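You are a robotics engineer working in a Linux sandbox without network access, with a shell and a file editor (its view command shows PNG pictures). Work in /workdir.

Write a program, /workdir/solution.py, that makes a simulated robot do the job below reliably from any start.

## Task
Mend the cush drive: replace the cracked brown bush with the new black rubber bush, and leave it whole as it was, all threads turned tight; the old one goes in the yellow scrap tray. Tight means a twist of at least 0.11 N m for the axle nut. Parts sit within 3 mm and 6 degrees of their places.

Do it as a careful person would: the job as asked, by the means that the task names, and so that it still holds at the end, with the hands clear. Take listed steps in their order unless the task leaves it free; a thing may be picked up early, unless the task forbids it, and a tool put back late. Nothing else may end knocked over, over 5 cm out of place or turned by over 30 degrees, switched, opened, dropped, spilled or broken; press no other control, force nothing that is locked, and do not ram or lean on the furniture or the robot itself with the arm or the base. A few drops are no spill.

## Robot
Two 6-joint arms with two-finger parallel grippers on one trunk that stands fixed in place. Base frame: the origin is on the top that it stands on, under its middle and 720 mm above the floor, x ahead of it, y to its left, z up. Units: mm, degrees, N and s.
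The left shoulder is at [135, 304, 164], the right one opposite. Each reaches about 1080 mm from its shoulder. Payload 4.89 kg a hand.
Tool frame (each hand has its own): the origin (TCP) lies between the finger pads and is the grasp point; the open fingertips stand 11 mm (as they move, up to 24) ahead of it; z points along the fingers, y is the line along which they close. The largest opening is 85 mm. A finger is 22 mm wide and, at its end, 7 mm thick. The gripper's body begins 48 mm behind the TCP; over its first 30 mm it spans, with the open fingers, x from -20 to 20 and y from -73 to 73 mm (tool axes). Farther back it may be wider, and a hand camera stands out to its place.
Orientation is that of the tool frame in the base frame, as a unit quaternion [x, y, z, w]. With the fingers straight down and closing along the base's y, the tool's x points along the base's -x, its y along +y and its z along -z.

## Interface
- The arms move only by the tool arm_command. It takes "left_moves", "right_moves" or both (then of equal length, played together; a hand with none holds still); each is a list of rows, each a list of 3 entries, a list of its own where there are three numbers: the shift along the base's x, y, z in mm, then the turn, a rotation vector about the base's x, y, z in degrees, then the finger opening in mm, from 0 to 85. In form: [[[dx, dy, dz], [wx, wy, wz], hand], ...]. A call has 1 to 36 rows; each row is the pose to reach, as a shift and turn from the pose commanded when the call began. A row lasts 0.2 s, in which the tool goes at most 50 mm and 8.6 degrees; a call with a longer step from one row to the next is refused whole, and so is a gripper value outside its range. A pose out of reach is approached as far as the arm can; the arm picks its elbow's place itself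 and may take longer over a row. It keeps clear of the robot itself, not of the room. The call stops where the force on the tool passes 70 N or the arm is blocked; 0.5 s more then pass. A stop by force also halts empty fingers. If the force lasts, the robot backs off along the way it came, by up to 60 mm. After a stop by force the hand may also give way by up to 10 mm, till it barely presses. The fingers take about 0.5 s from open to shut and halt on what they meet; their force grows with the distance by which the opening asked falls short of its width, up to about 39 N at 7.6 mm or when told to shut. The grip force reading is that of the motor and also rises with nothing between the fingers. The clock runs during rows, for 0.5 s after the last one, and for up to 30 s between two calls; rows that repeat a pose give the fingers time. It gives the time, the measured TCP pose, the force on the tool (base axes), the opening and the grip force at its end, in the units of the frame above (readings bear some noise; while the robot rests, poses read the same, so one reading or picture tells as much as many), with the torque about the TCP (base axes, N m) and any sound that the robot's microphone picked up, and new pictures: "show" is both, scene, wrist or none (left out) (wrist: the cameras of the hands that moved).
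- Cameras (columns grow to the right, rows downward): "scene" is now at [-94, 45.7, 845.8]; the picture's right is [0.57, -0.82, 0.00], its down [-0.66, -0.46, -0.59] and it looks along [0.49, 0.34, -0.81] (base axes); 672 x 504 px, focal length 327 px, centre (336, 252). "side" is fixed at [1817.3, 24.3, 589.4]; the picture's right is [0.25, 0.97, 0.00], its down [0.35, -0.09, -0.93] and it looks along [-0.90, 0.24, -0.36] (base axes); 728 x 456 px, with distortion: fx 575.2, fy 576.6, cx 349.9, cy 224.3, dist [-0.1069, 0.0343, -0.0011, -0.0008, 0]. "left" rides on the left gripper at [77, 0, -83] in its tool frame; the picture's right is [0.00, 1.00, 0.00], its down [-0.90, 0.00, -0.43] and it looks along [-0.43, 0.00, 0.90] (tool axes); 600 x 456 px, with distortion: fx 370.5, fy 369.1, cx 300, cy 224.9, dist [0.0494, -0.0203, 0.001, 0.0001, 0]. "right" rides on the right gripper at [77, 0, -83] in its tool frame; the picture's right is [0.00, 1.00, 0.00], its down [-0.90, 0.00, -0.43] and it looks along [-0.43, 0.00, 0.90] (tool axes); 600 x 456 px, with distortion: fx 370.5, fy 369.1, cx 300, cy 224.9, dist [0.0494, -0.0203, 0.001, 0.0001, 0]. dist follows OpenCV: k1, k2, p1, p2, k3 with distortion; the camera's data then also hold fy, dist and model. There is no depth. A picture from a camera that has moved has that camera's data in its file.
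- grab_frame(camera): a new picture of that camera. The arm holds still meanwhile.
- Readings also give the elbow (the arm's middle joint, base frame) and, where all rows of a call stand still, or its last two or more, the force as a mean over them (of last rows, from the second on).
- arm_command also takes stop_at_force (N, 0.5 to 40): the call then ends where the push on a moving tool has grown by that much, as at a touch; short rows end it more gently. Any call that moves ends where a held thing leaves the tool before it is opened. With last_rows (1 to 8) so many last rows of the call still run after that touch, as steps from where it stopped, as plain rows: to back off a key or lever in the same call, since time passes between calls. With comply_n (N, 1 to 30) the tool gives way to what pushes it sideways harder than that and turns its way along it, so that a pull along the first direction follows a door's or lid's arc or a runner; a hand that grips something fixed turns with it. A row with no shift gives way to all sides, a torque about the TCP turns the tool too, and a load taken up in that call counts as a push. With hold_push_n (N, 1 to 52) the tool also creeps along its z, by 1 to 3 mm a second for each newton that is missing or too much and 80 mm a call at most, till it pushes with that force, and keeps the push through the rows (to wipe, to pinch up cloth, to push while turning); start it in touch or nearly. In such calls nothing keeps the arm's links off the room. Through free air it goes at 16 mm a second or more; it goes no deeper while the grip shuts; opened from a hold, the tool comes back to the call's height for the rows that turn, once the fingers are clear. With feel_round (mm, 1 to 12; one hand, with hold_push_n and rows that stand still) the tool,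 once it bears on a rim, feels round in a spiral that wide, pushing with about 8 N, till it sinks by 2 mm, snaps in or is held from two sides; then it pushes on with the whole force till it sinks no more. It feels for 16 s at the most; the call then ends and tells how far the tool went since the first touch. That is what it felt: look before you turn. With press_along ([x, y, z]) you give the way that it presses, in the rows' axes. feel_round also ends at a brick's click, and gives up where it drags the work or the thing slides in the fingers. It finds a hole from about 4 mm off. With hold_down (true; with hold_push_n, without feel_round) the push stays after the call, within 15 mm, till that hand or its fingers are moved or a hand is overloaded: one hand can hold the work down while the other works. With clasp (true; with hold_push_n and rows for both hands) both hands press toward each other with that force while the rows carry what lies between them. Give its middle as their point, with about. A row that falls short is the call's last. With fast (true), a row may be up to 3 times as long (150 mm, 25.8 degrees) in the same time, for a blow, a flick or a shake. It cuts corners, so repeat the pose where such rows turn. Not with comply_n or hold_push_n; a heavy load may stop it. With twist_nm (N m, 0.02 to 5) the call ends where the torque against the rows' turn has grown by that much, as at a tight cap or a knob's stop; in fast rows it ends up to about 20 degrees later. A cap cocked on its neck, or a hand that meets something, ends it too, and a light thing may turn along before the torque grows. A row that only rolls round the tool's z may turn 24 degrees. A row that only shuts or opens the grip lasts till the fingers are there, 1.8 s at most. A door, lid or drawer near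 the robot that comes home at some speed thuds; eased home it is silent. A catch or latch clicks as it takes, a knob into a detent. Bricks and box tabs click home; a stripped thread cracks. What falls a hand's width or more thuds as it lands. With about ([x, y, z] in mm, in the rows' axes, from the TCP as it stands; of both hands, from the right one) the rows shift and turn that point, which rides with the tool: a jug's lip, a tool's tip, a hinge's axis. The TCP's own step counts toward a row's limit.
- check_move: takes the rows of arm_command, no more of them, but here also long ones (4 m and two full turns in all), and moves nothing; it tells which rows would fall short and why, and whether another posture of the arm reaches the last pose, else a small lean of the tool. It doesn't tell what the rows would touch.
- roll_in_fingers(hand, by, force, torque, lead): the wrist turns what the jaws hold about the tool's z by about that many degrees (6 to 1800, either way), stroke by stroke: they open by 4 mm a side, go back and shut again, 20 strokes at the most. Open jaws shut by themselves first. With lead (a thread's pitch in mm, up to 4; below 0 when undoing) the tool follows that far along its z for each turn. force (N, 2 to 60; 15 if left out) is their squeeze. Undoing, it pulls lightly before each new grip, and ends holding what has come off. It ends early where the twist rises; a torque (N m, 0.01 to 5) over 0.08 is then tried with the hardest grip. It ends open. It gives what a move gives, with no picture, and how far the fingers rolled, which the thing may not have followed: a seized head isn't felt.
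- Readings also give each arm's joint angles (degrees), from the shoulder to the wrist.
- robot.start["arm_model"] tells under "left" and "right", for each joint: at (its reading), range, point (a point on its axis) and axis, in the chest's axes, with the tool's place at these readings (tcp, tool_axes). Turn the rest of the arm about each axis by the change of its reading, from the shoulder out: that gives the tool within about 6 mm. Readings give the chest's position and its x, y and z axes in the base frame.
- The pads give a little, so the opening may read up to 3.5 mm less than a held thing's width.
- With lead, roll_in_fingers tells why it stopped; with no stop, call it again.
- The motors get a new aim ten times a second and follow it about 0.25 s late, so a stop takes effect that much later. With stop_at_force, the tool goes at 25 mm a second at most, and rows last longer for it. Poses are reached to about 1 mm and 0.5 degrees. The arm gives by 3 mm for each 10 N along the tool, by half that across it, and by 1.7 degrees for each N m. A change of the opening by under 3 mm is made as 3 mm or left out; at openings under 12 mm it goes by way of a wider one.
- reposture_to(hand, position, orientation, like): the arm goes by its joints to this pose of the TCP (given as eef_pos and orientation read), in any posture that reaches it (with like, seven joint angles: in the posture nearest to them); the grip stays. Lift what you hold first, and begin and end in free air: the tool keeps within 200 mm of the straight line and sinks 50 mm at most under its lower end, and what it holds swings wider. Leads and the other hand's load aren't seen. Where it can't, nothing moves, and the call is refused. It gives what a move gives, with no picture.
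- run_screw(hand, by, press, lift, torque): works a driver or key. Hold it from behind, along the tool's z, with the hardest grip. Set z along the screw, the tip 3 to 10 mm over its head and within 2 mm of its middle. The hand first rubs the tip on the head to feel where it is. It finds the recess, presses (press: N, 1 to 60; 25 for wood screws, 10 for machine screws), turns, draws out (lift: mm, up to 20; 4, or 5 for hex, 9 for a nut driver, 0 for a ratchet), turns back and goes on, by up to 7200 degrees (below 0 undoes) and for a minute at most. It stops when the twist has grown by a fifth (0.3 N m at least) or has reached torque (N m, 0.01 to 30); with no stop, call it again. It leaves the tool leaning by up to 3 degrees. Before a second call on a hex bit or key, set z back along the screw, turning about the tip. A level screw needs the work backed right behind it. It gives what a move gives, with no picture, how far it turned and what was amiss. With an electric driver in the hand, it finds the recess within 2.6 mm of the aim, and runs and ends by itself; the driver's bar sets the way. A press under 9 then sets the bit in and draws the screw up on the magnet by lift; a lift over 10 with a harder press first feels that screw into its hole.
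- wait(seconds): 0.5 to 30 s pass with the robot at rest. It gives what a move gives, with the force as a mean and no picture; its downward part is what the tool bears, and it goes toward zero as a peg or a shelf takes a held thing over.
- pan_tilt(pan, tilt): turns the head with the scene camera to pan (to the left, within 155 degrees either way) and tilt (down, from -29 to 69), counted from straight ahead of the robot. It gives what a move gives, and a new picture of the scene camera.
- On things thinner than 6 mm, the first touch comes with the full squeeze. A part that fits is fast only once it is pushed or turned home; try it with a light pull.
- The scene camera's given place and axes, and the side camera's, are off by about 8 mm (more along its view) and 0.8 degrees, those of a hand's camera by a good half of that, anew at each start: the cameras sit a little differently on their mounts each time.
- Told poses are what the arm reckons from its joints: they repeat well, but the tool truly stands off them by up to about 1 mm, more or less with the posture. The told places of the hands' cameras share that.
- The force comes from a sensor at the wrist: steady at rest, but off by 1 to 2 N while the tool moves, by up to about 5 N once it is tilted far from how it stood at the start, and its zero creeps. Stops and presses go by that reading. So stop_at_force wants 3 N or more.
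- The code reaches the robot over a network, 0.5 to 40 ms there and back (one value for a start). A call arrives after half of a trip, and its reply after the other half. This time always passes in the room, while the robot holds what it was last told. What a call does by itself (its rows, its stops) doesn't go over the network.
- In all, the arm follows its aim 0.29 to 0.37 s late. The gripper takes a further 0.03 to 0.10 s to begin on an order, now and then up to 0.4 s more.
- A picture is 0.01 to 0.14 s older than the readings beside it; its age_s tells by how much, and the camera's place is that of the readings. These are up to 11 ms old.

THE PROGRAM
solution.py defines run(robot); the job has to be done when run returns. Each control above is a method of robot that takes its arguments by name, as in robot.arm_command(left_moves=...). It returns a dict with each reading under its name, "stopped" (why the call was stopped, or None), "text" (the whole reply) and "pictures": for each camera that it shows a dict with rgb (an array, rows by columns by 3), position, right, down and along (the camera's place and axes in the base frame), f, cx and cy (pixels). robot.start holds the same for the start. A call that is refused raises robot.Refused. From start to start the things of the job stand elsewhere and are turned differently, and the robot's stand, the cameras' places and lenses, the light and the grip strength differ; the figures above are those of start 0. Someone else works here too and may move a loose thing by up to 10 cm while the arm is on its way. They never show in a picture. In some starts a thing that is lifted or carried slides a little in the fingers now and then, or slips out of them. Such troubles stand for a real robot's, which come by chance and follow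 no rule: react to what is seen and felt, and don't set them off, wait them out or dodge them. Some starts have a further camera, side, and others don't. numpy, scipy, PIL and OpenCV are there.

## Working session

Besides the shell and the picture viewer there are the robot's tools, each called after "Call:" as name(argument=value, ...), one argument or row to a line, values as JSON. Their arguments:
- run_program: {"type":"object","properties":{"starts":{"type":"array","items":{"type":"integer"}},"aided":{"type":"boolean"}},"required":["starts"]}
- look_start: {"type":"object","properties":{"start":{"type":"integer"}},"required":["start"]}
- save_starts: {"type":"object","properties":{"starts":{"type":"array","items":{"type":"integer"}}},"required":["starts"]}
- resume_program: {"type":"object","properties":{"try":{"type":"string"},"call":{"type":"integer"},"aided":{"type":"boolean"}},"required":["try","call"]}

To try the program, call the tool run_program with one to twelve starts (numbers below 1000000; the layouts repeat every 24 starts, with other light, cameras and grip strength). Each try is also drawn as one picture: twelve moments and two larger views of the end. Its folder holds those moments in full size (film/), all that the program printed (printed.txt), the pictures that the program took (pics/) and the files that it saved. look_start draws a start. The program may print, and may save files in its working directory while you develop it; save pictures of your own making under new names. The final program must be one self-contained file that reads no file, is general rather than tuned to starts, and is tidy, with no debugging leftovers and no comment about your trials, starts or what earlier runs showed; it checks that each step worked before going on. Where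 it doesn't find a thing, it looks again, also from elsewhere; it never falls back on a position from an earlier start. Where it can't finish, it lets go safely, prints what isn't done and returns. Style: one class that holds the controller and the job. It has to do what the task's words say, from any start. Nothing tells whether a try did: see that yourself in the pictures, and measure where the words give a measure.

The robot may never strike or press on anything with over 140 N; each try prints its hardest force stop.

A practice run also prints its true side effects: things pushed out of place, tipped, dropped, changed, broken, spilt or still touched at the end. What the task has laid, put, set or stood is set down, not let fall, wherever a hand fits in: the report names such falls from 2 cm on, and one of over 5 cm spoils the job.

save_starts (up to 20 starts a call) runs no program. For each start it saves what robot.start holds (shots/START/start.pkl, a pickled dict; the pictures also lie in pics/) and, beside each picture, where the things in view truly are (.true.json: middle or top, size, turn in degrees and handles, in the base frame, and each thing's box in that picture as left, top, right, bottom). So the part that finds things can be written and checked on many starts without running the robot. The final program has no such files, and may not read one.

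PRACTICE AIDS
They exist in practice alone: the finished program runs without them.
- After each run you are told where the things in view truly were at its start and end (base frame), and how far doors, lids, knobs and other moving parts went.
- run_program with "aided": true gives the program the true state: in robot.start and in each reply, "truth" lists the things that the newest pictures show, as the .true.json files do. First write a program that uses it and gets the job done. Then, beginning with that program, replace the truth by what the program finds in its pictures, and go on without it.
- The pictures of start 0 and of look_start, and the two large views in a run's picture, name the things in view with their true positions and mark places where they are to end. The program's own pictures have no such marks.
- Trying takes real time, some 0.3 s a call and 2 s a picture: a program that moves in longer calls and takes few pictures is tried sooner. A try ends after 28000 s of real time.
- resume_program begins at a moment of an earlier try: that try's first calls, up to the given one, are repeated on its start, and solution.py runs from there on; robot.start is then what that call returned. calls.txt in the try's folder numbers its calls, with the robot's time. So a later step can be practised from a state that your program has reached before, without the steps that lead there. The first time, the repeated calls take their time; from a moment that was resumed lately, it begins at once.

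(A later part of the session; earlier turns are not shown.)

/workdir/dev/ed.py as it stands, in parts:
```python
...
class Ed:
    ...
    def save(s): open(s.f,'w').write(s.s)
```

View /workdir/runs/028_start109/film.png

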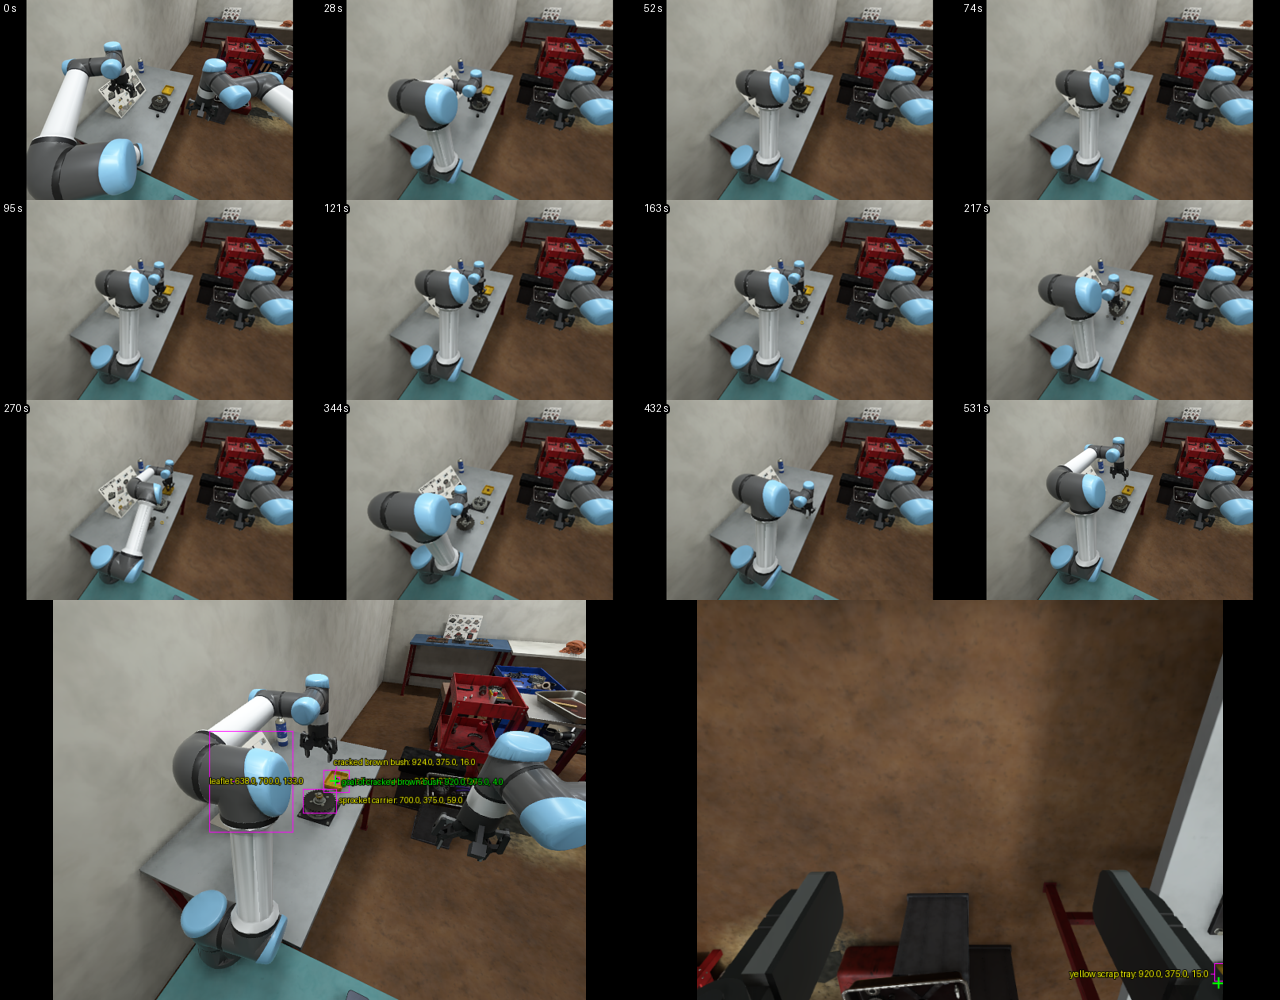

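```bash
cd /workdir && for s in 100 101 102 103 104 105 106 107 108 109 110 111; do echo $s $(wc -l < runs/028_start$s/calls.txt) pics $(ls runs/028_start$s/pics/*.png | wc -l); cmp -s solution.py runs/028_start$s/solution.py || echo differs; done; cut -c1-150 runs/028_start109/calls.txt | awk '{printf "%s | ", $0} NR%4==0{print ""}' | head -90; ls runs/028_start109/pics | grep png | tr '\n' ' '
```

```text
100 266 pics 38
101 253 pics 35
102 258 pics 35
103 256 pics 35
104 267 pics 36
105 257 pics 35
106 258 pics 35
107 254 pics 35
108 261 pics 36
109 285 pics 43
110 272 pics 38
111 256 pics 35
1 1.7 s arm_command | 2 2.5 s arm_command | 3 3.9 s arm_command | 4 3.9 s grab_frame | 
5 6.4 s arm_command | 6 6.4 s grab_frame | 7 7.9 s arm_command | 8 7.9 s grab_frame | 
9 14.0 s arm_command | 10 14.0 s grab_frame | 11 18.1 s arm_command | 12 18.1 s grab_frame | 
13 22.2 s arm_command | 14 22.2 s grab_frame | 15 28.1 s arm_command | 16 28.1 s grab_frame | 
17 29.3 s arm_command | 18 30.9 s arm_command | 19 30.9 s grab_frame | 20 35.8 s arm_command | 
21 38.2 s arm_command | 22 39.2 s arm_command | 23 40.3 s arm_command | 24 41.1 s arm_command | 
25 44.7 s arm_command | 26 45.7 s arm_command | 27 46.5 s arm_command | 28 47.5 s arm_command | 
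29 51.0 s arm_command | 30 52.4 s arm_command | 31 55.8 s arm_command | 32 56.8 s arm_command | 
33 57.6 s arm_command | 34 58.6 s arm_command | 35 62.1 s arm_command | 36 63.1 s arm_command | 
37 66.6 s arm_command | 38 67.6 s arm_command | 39 68.4 s arm_command | 40 69.5 s arm_command | 
41 72.9 s arm_command | 42 73.9 s arm_command | 43 77.3 s arm_command | 44 78.3 s arm_command | 
45 79.1 s arm_command | 46 80.2 s arm_command | 47 83.7 s arm_command | 48 84.7 s arm_command | 
49 88.1 s arm_command | 50 89.1 s arm_command | 51 89.9 s arm_command | 52 91.0 s arm_command | 
53 94.4 s arm_command | 54 95.4 s arm_command | 55 98.8 s arm_command | 56 99.8 s arm_command | 
57 100.7 s arm_command | 58 101.7 s arm_command | 59 105.1 s arm_command | 60 106.5 s arm_command | 
61 109.9 s arm_command | 62 110.9 s arm_command | 63 111.7 s arm_command | 64 112.8 s arm_command | 
65 116.2 s arm_command | 66 117.6 s arm_command | 67 121.0 s arm_command | 68 122.0 s arm_command | 
69 122.9 s arm_command | 70 127.7 s arm_command | 71 132.5 s arm_command | 72 133.6 s arm_command | 
73 135.2 s arm_command | 74 136.6 s arm_command | 75 136.6 s grab_frame | 76 137.8 s arm_command | 
77 139.7 s arm_command | 78 139.7 s grab_frame | 79 140.7 s arm_command | 80 143.1 s arm_command | 
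81 144.2 s arm_command | 82 145.6 s arm_command | 83 146.6 s arm_command | 84 149.6 s arm_command | 
85 154.6 s arm_command | 86 156.0 s arm_command | 87 157.6 s arm_command | 88 159.0 s arm_command | 
89 159.0 s grab_frame | 90 160.2 s arm_command | 91 162.2 s arm_command | 92 162.2 s grab_frame | 
93 163.5 s arm_command | 94 165.9 s arm_command | 95 166.9 s arm_command | 96 168.3 s arm_command | 
97 169.5 s arm_command | 98 171.7 s arm_command | 99 177.2 s arm_command | 100 178.6 s arm_command | 
101 180.2 s arm_command | 102 181.4 s arm_command | 103 181.4 s grab_frame | 104 182.6 s arm_command | 
105 184.2 s arm_command | 106 184.2 s grab_frame | 107 185.5 s arm_command | 108 188.7 s arm_command | 
109 189.7 s arm_command | 110 191.2 s arm_command | 111 193.0 s arm_command | 112 194.7 s arm_command | 
113 195.5 s arm_command | 114 196.3 s arm_command | 115 197.3 s arm_command | 116 197.3 s grab_frame | 
117 201.9 s arm_command | 118 202.9 s arm_command | 119 202.9 s grab_frame | 120 204.6 s arm_command | 
121 204.6 s grab_frame | 122 210.2 s arm_command | 123 210.2 s grab_frame | 124 217.2 s arm_command | 
125 218.8 s arm_command | 126 219.6 s arm_command | 127 222.0 s arm_command | 128 223.7 s arm_command | 
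129 225.1 s arm_command | 130 227.3 s arm_command | 131 228.9 s arm_command | 132 231.3 s arm_command | 
133 237.3 s arm_command | 134 238.7 s arm_command | 135 240.1 s arm_command | 136 241.1 s arm_command | 
137 241.1 s grab_frame | 138 245.0 s arm_command | 139 247.2 s arm_command | 140 247.2 s grab_frame | 
141 249.2 s arm_command | 142 249.2 s grab_frame | 143 252.5 s arm_command | 144 256.5 s arm_command | 
145 257.5 s arm_command | 146 259.6 s arm_command | 147 260.6 s arm_command | 148 265.6 s arm_command | 
149 265.6 s grab_frame | 150 270.2 s arm_command | 151 271.6 s arm_command | 152 273.3 s arm_command | 
153 274.5 s arm_command | 154 274.5 s grab_frame | 155 276.1 s arm_command | 156 277.1 s arm_command | 
157 277.1 s grab_frame | 158 280.1 s arm_command | 159 280.1 s grab_frame | 160 281.8 s arm_command | 
161 283.2 s arm_command | 162 283.2 s grab_frame | 163 284.9 s arm_command | 164 284.9 s grab_frame | 
165 286.4 s arm_command | 166 289.1 s arm_command | 167 289.9 s arm_command | 168 291.3 s arm_command | 
169 292.6 s arm_command | 170 299.2 s arm_command | 171 300.8 s arm_command | 172 301.6 s arm_command | 
173 303.8 s arm_command | 174 322.2 s arm_command | 175 323.3 s arm_command | 176 324.4 s arm_command | 
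177 325.4 s arm_command | 178 326.4 s arm_command | 179 327.2 s arm_command | 180 329.3 s arm_command | 
181 330.9 s arm_command | 182 332.3 s arm_command | 183 335.5 s arm_command | 184 335.6 s grab_frame | 
185 336.4 s arm_command | 186 338.8 s arm_command | 187 338.8 s grab_frame | 188 343.5 s arm_command | 
189 346.0 s arm_command | 190 347.0 s arm_command | 191 348.6 s arm_command | 192 349.8 s arm_command | 
193 353.4 s arm_command | 194 353.4 s grab_frame | 195 354.9 s arm_command | 196 355.7 s arm_command | 
197 362.3 s arm_command | 198 363.9 s arm_command | 199 364.9 s arm_command | 200 366.3 s arm_command | 
201 367.6 s arm_command | 202 367.6 s grab_frame | 203 369.3 s arm_command | 204 369.3 s grab_frame | 
205 371.0 s arm_command | 206 372.2 s arm_command | 207 372.2 s grab_frame | 208 387.7 s arm_command | 
209 387.7 s grab_frame | 210 389.7 s arm_command | 211 392.1 s arm_command | 212 393.1 s arm_command | 
213 394.6 s arm_command | 214 395.8 s arm_command | 215 398.4 s arm_command | 216 399.2 s arm_command | 
217 403.7 s arm_command | 218 404.7 s arm_command | 219 406.1 s arm_command | 220 407.5 s arm_command | 
221 407.5 s grab_frame | 222 409.6 s arm_command | 223 409.6 s grab_frame | 224 411.4 s arm_command | 
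225 413.8 s arm_command | 226 414.8 s arm_command | 227 416.2 s arm_command | 228 417.4 s arm_command | 
229 420.5 s arm_command | 230 421.3 s arm_command | 231 424.7 s arm_command | 232 425.7 s arm_command | 
233 426.9 s arm_command | 234 428.3 s arm_command | 235 428.4 s grab_frame | 236 430.2 s arm_command | 
237 430.2 s grab_frame | 238 431.9 s arm_command | 239 434.3 s arm_command | 240 435.3 s arm_command | 
241 436.7 s arm_command | 242 437.9 s arm_command | 243 442.7 s arm_command | 244 443.6 s arm_command | 
245 445.8 s arm_command | 246 446.6 s arm_command | 247 450.4 s arm_command | 248 451.4 s arm_command | 
249 454.8 s arm_command | 250 455.6 s arm_command | 251 459.0 s arm_command | 252 460.1 s arm_command | 
253 463.5 s arm_command | 254 464.9 s arm_command | 255 468.3 s arm_command | 256 469.3 s arm_command | 
257 472.8 s arm_command | 258 474.2 s arm_command | 259 477.6 s arm_command | 260 478.6 s arm_command | 
261 482.0 s arm_command | 262 483.4 s arm_command | 263 486.9 s arm_command | 264 487.9 s arm_command | 
265 491.3 s arm_command | 266 492.1 s arm_command | 267 498.7 s arm_command | 268 500.1 s arm_command | 
269 501.2 s arm_command | 270 504.6 s arm_command | 271 506.0 s arm_command | 272 512.6 s arm_command | 
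273 514.0 s arm_command | 274 515.0 s arm_command | 275 518.5 s arm_command | 276 519.5 s arm_command | 
277 521.1 s arm_command | 278 522.0 s arm_command | 279 522.8 s arm_command | 280 523.6 s arm_command | 
281 524.6 s arm_command | 282 525.8 s arm_command | 283 529.8 s arm_command | 284 529.9 s grab_frame | 
285 531.1 s arm_command | 000_left.png 000_right.png 000_scene.png 000_side.png 004_left.png 007_left.png 009_left.png 012_left.png 014_left.png 017_left.png 020_left.png 023_left.png 097_left.png 100_left.png 113_left.png 116_left.png 129_left.png 132_left.png 143_left.png 147_left.png 149_left.png 151_left.png 168_left.png 171_left.png 173_left.png 181_left.png 187_left.png 190_left.png 192_left.png 195_left.png 198_left.png 220_left.png 223_left.png 231_left.png 240_left.png 242_left.png 245_left.png 248_left.png 260_left.png 263_left.png 275_left.png 277_left.png 328_left.png 
```

```bash
cd /workdir && python - <<'E'
from PIL import Image, ImageDraw
import glob,os
for s in (109,110,100):
    fs=[f for f in sorted(glob.glob(f'runs/028_start{s}/pics/*_left.png'))]
    fs=fs[8:]
    W,H=300,228
    cols=6
    rows=(len(fs)+cols-1)//cols
    im=Image.new('RGB',(cols*W,rows*H))
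    for i,f in enumerate(fs):
        t=Image.open(f).convert('RGB').resize((W,H))
        ImageDraw.Draw(t).text((3,3),os.path.basename(f)[:3],fill=(255,0,0))
        im.paste(t,((i%cols)*W,(i//cols)*H))
    im.save(f'/tmp/sheet{s}.png')
E
```

```text
(no output)
```

View /tmp/sheet109.png

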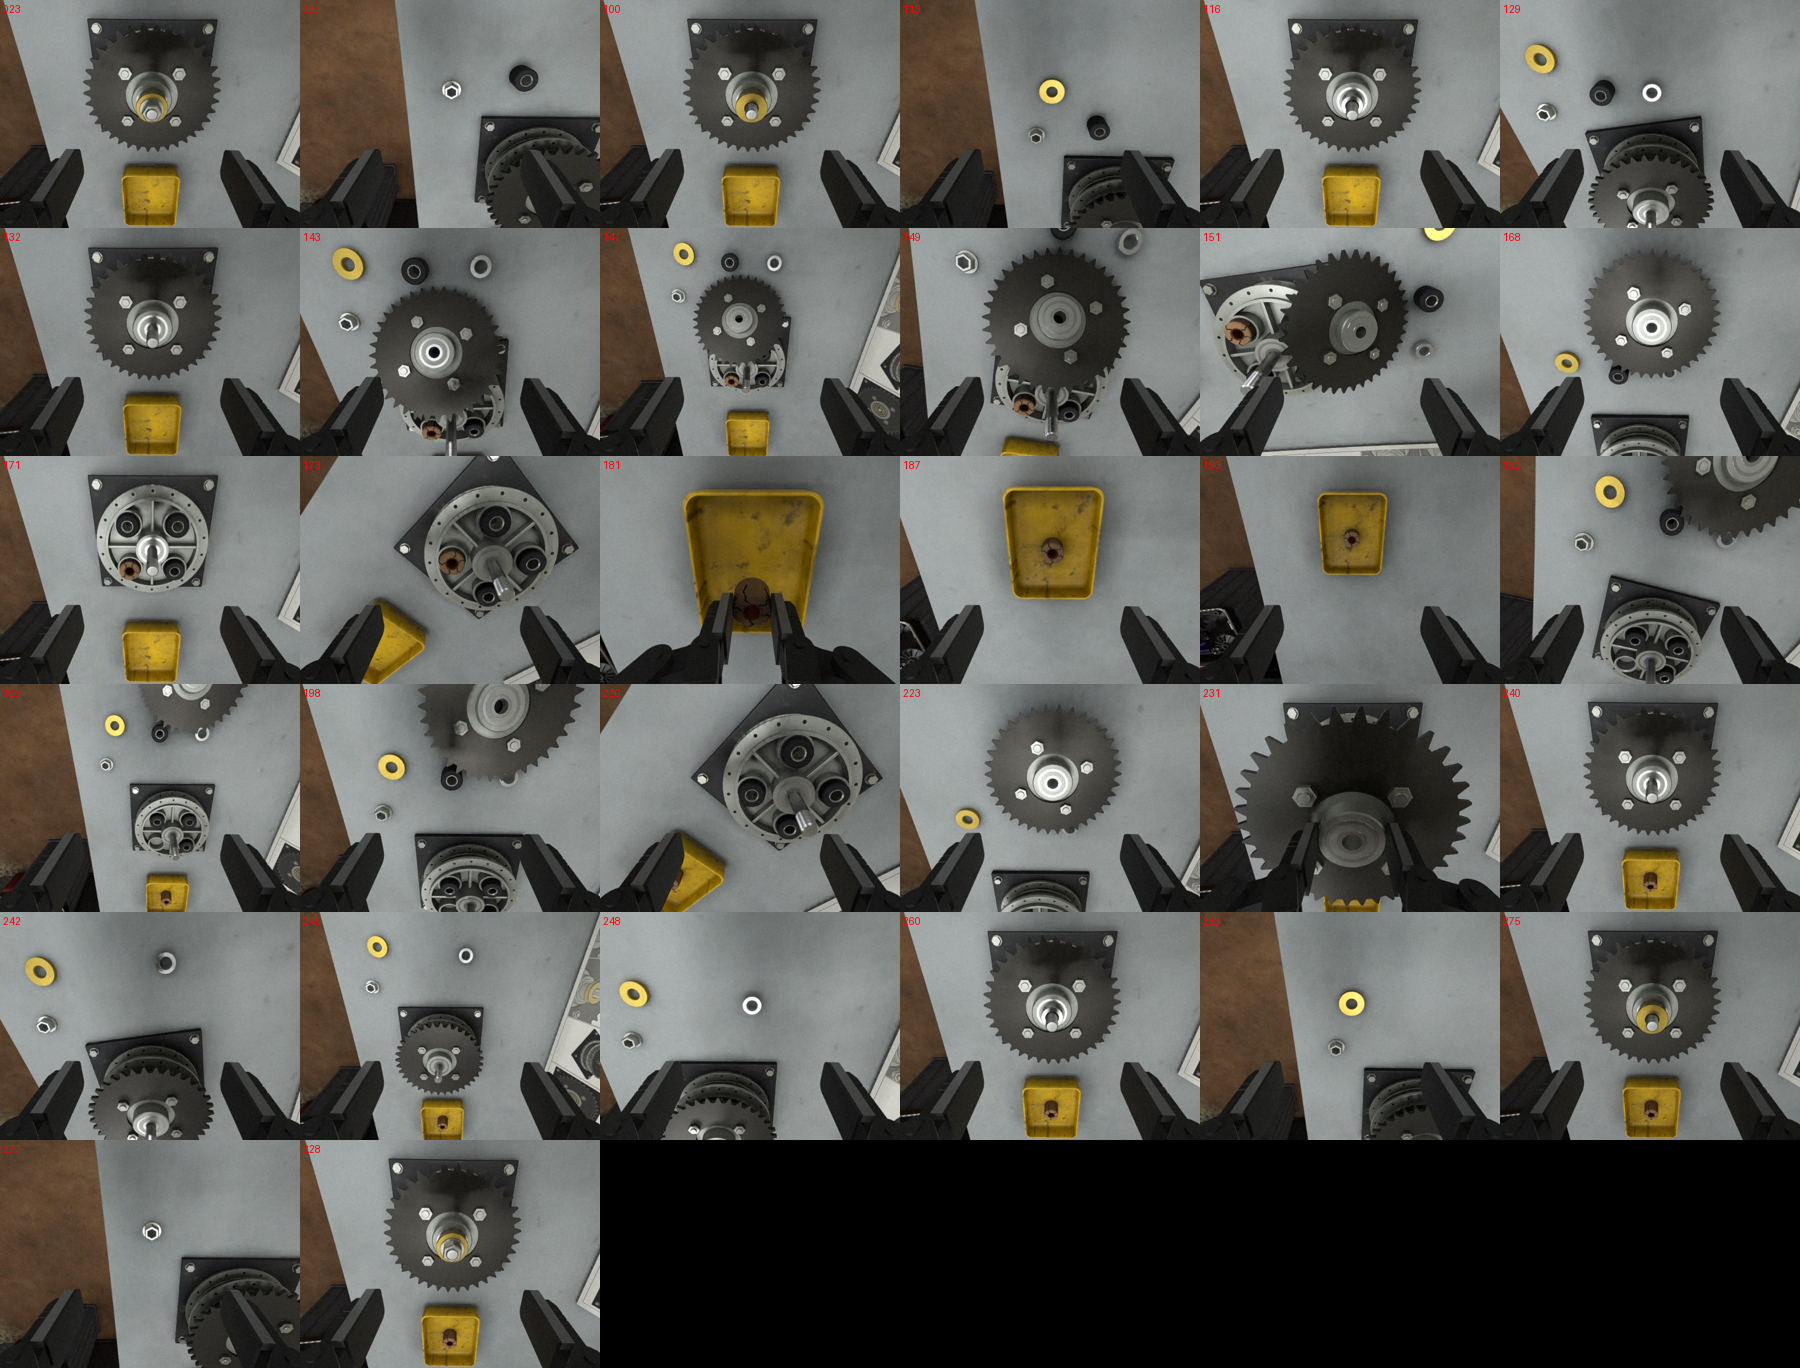

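View /tmp/sheet110.png

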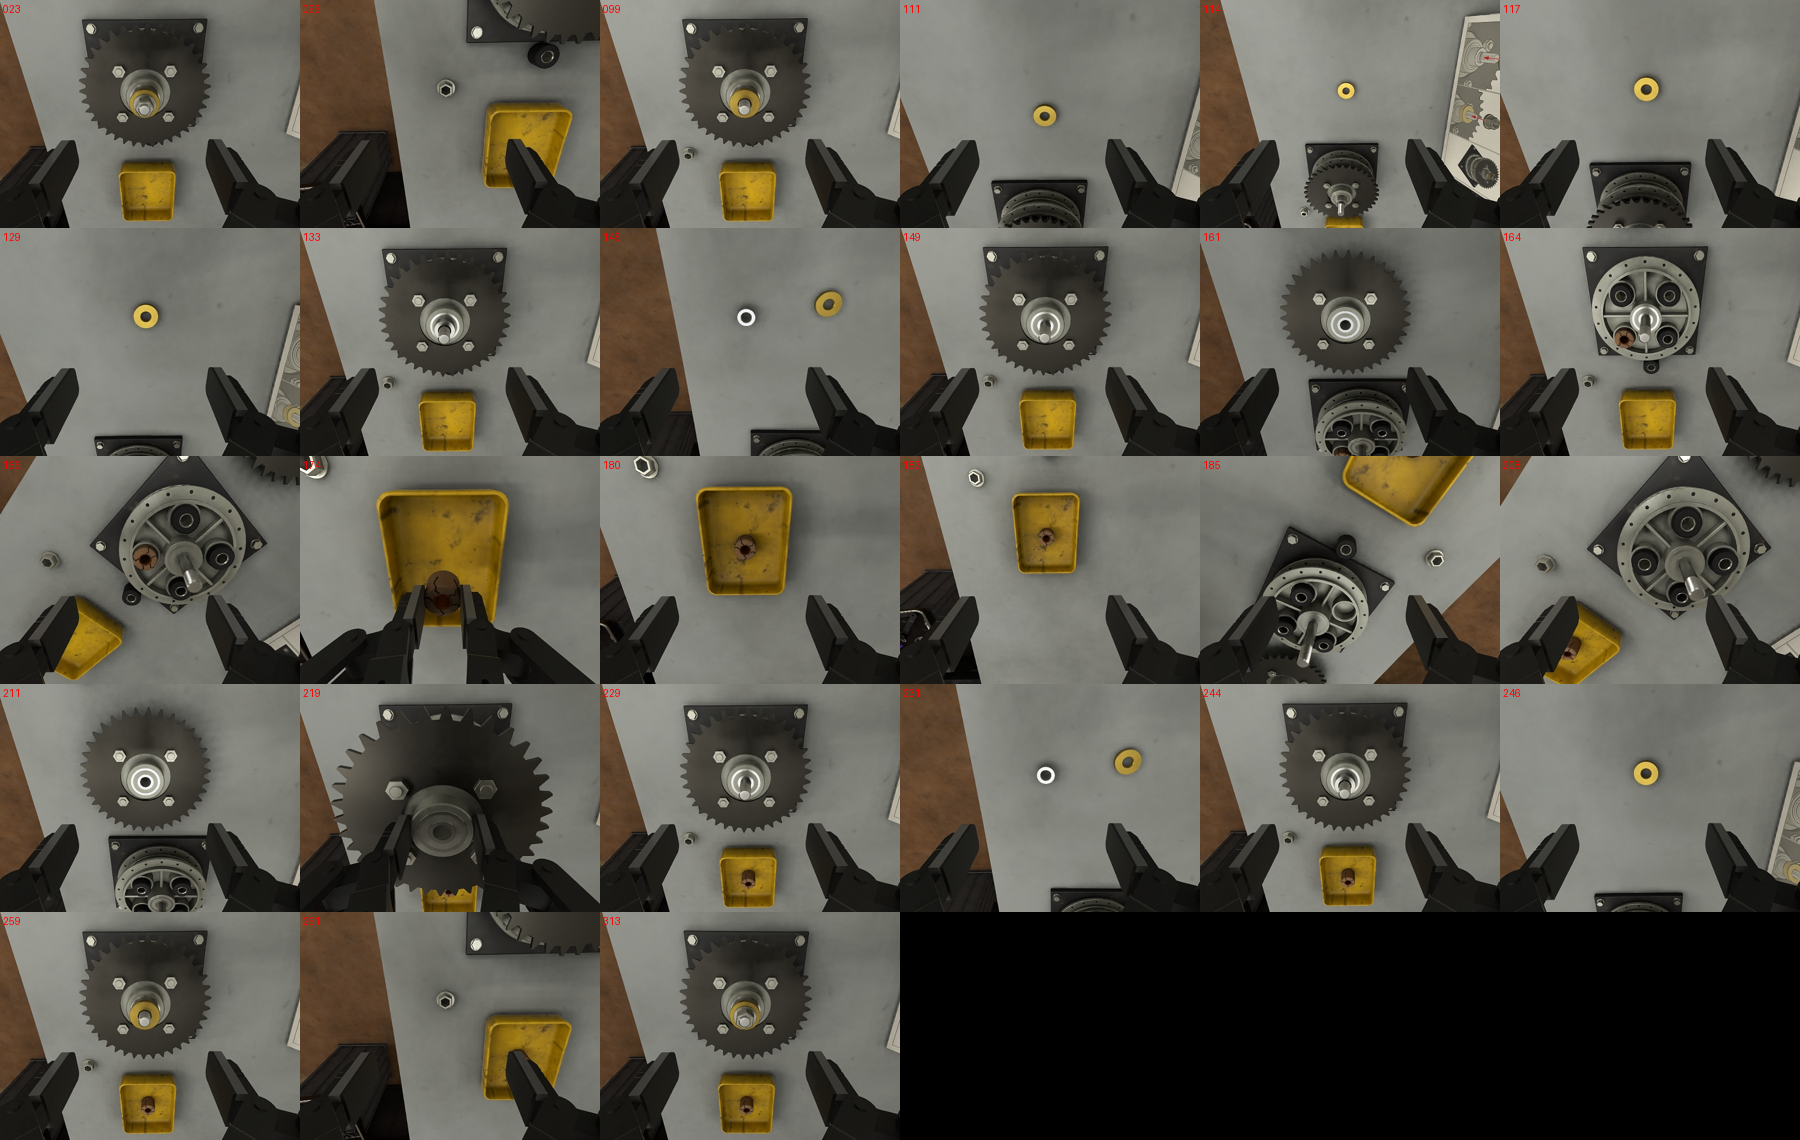

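View /tmp/sheet100.png

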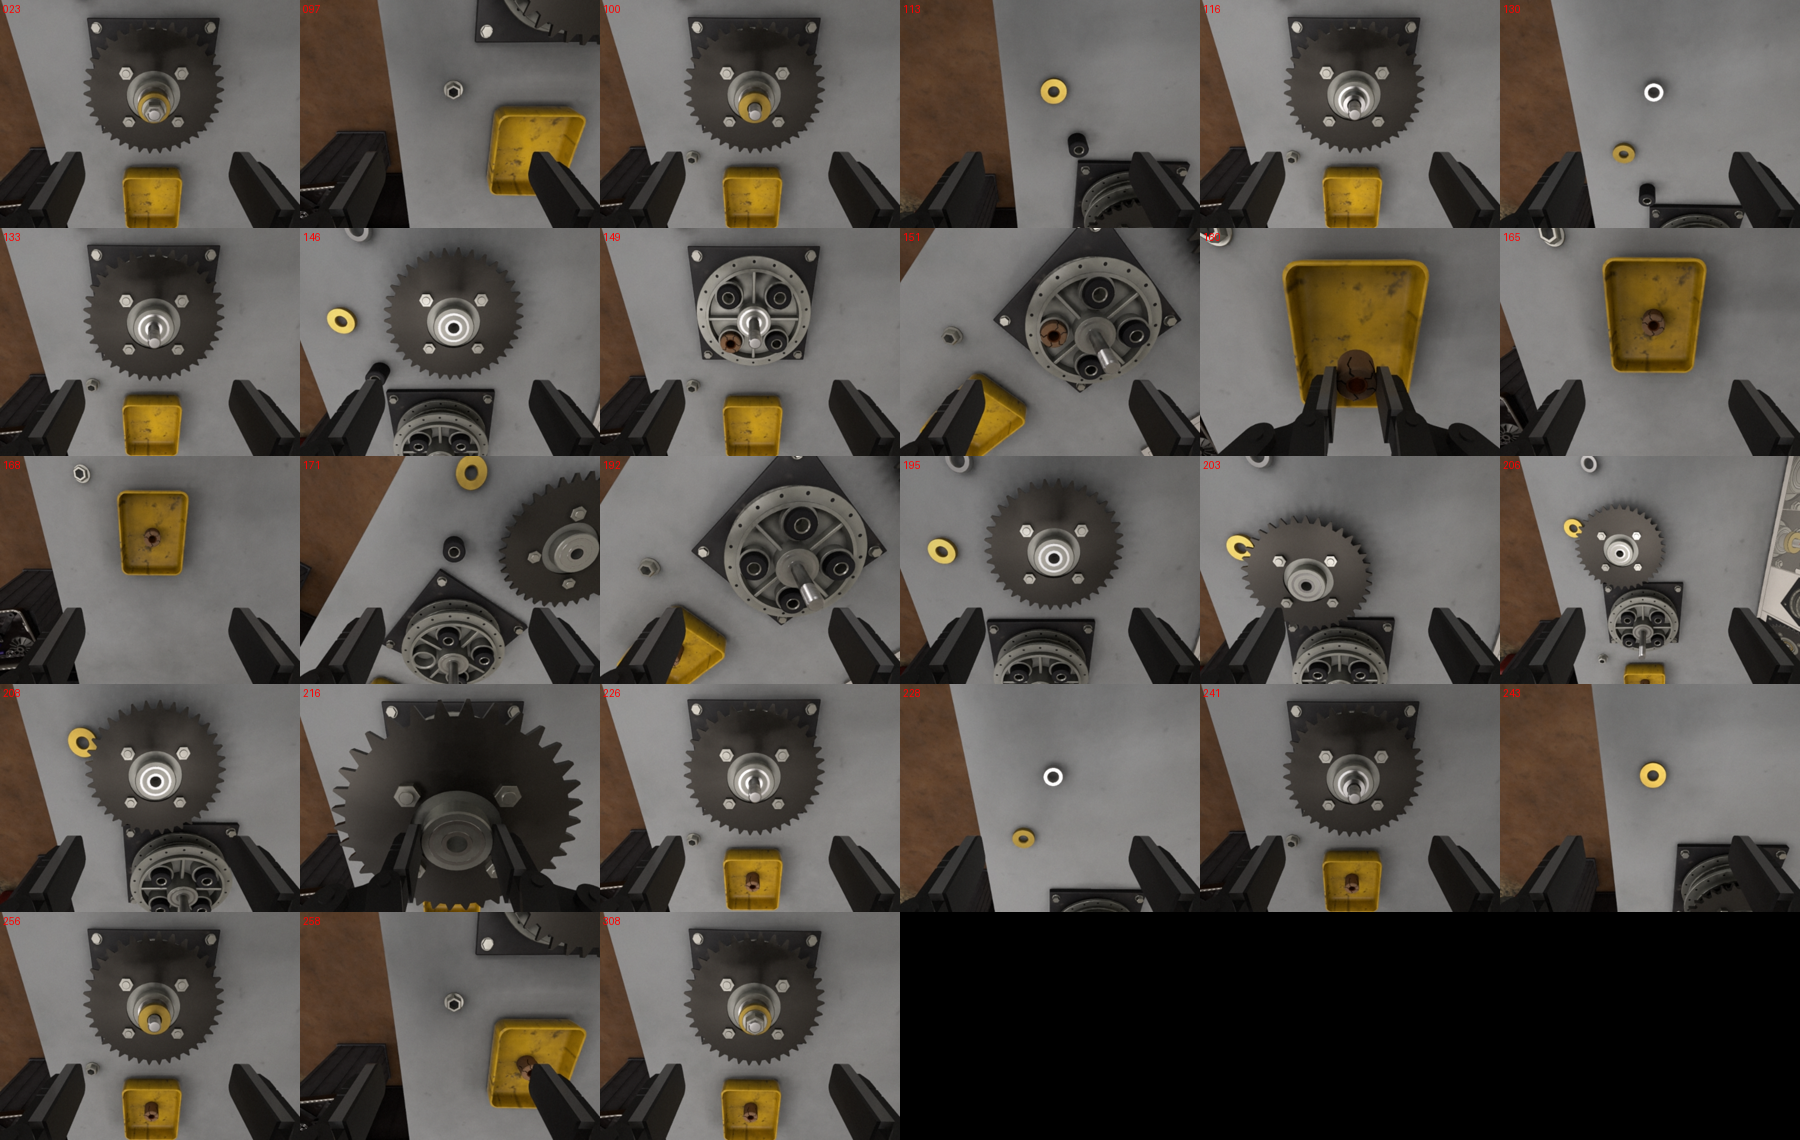

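```bash
cd /workdir && python - <<'E'
from PIL import Image, ImageDraw
import glob,os
for s in (104,108):
    fs=[f for f in sorted(glob.glob(f'runs/028_start{s}/pics/*_left.png'))]
    fs=fs[8:]
    W,H=300,228
    cols=6
    rows=(len(fs)+cols-1)//cols
    im=Image.new('RGB',(cols*W,rows*H))
    for i,f in enumerate(fs):
        t=Image.open(f).convert('RGB').resize((W,H))
        ImageDraw.Draw(t).text((3,3),os.path.basename(f)[:3],fill=(255,0,0))
        im.paste(t,((i%cols)*W,(i//cols)*H))
    im.save(f'/tmp/sheet{s}.png')
E
```

```text
(no output)
```

View /tmp/sheet104.png

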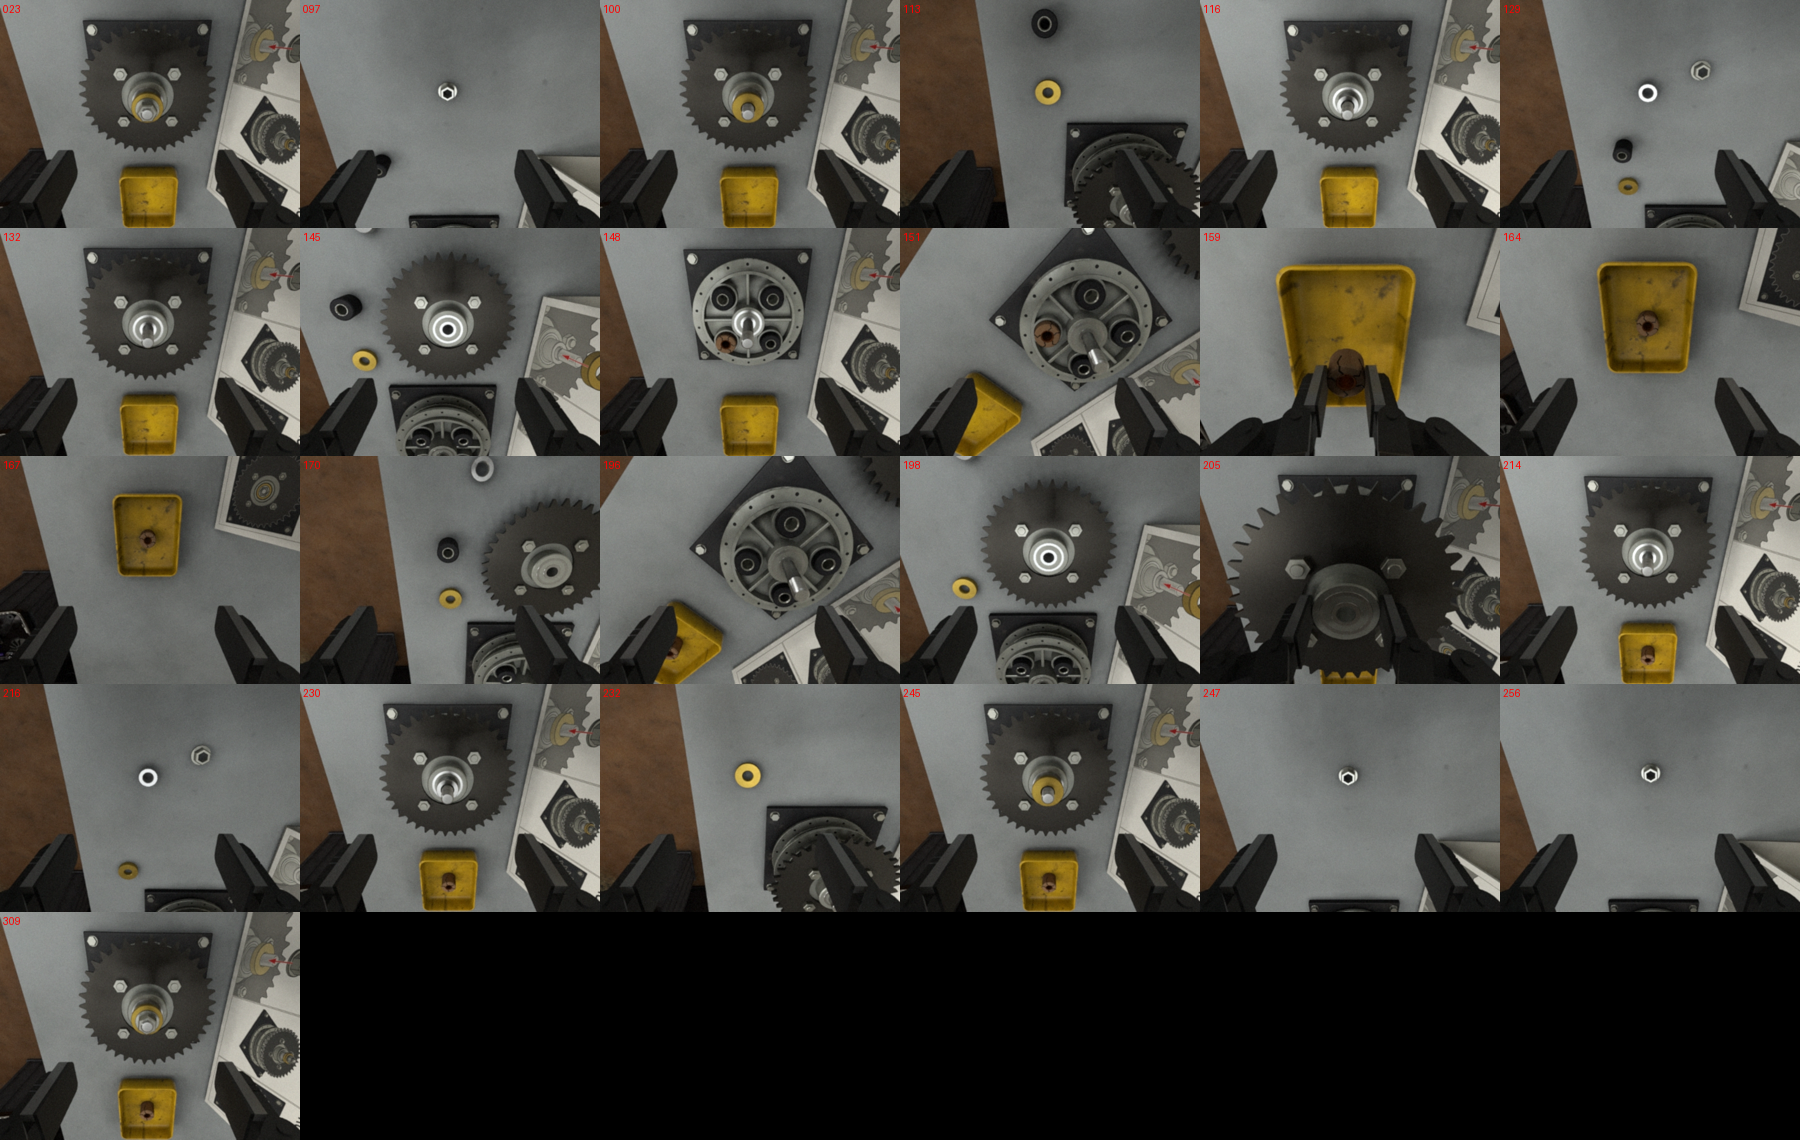

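View /tmp/sheet108.png

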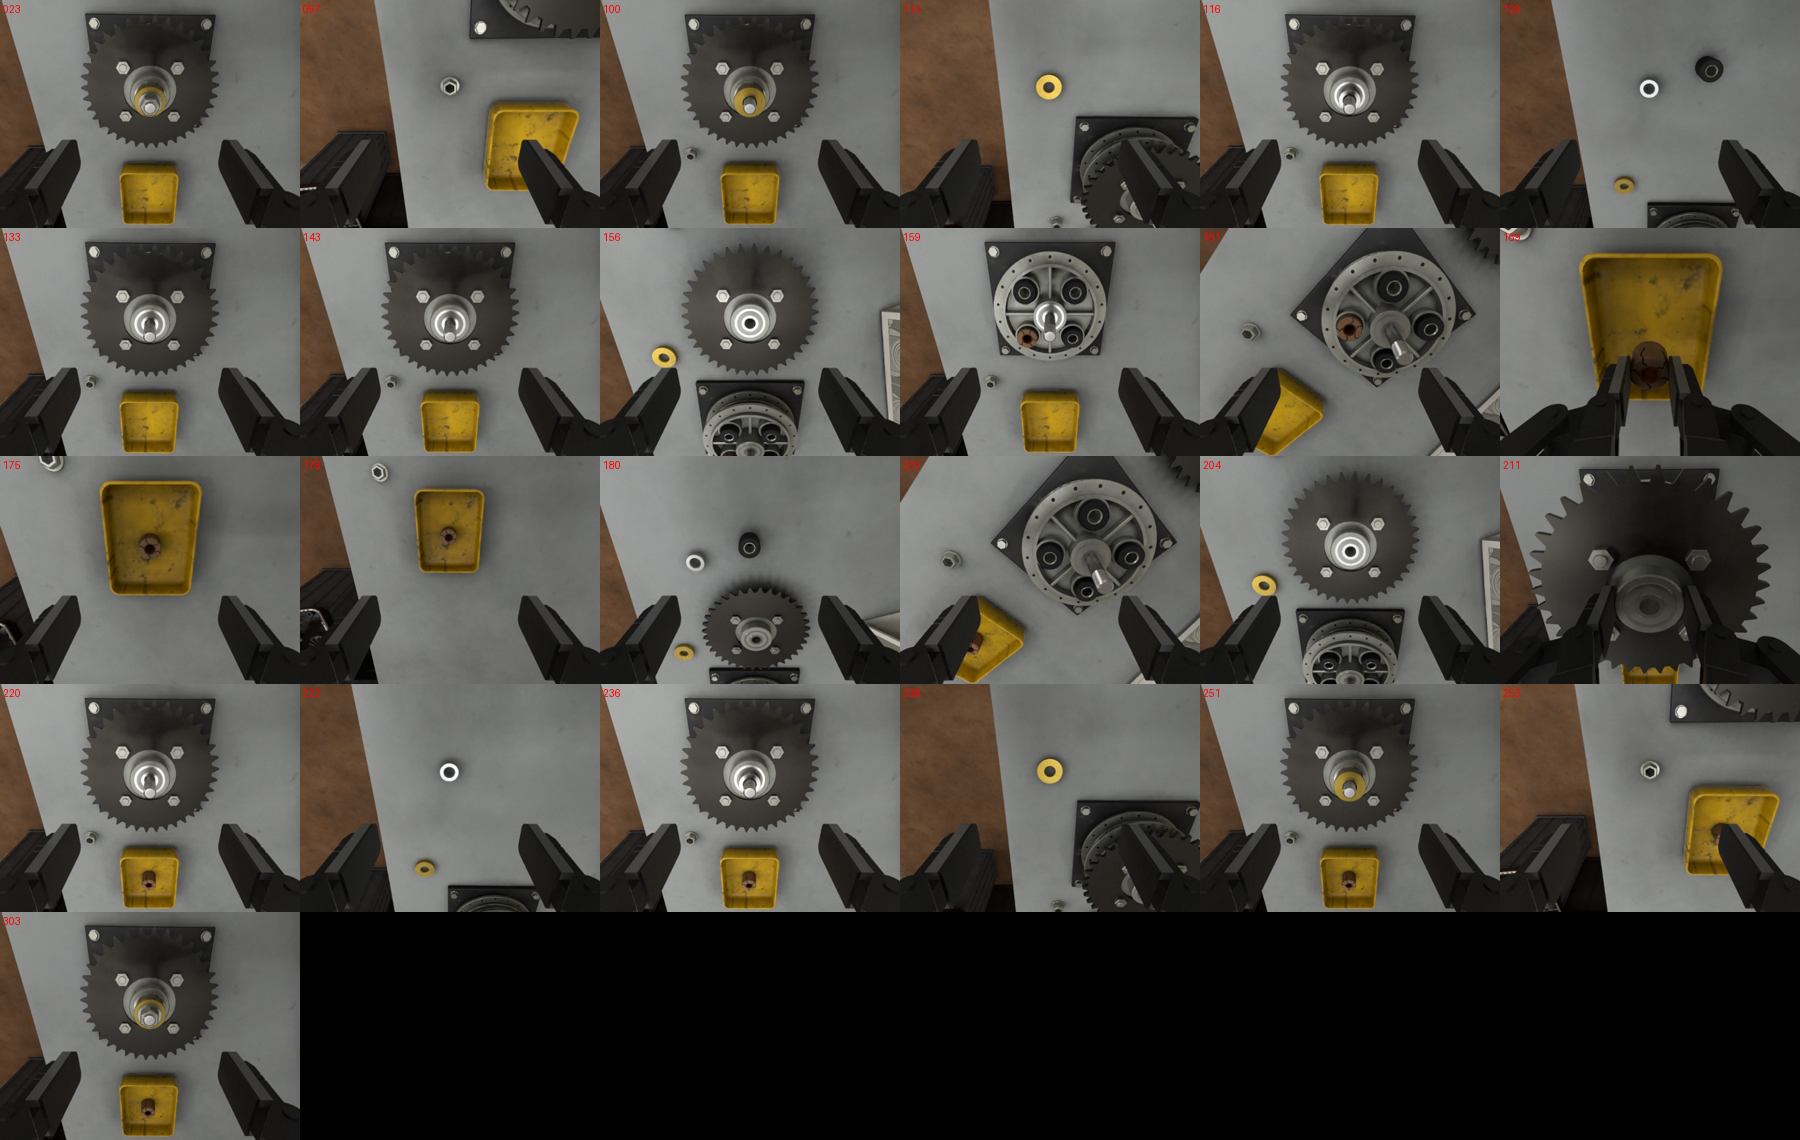

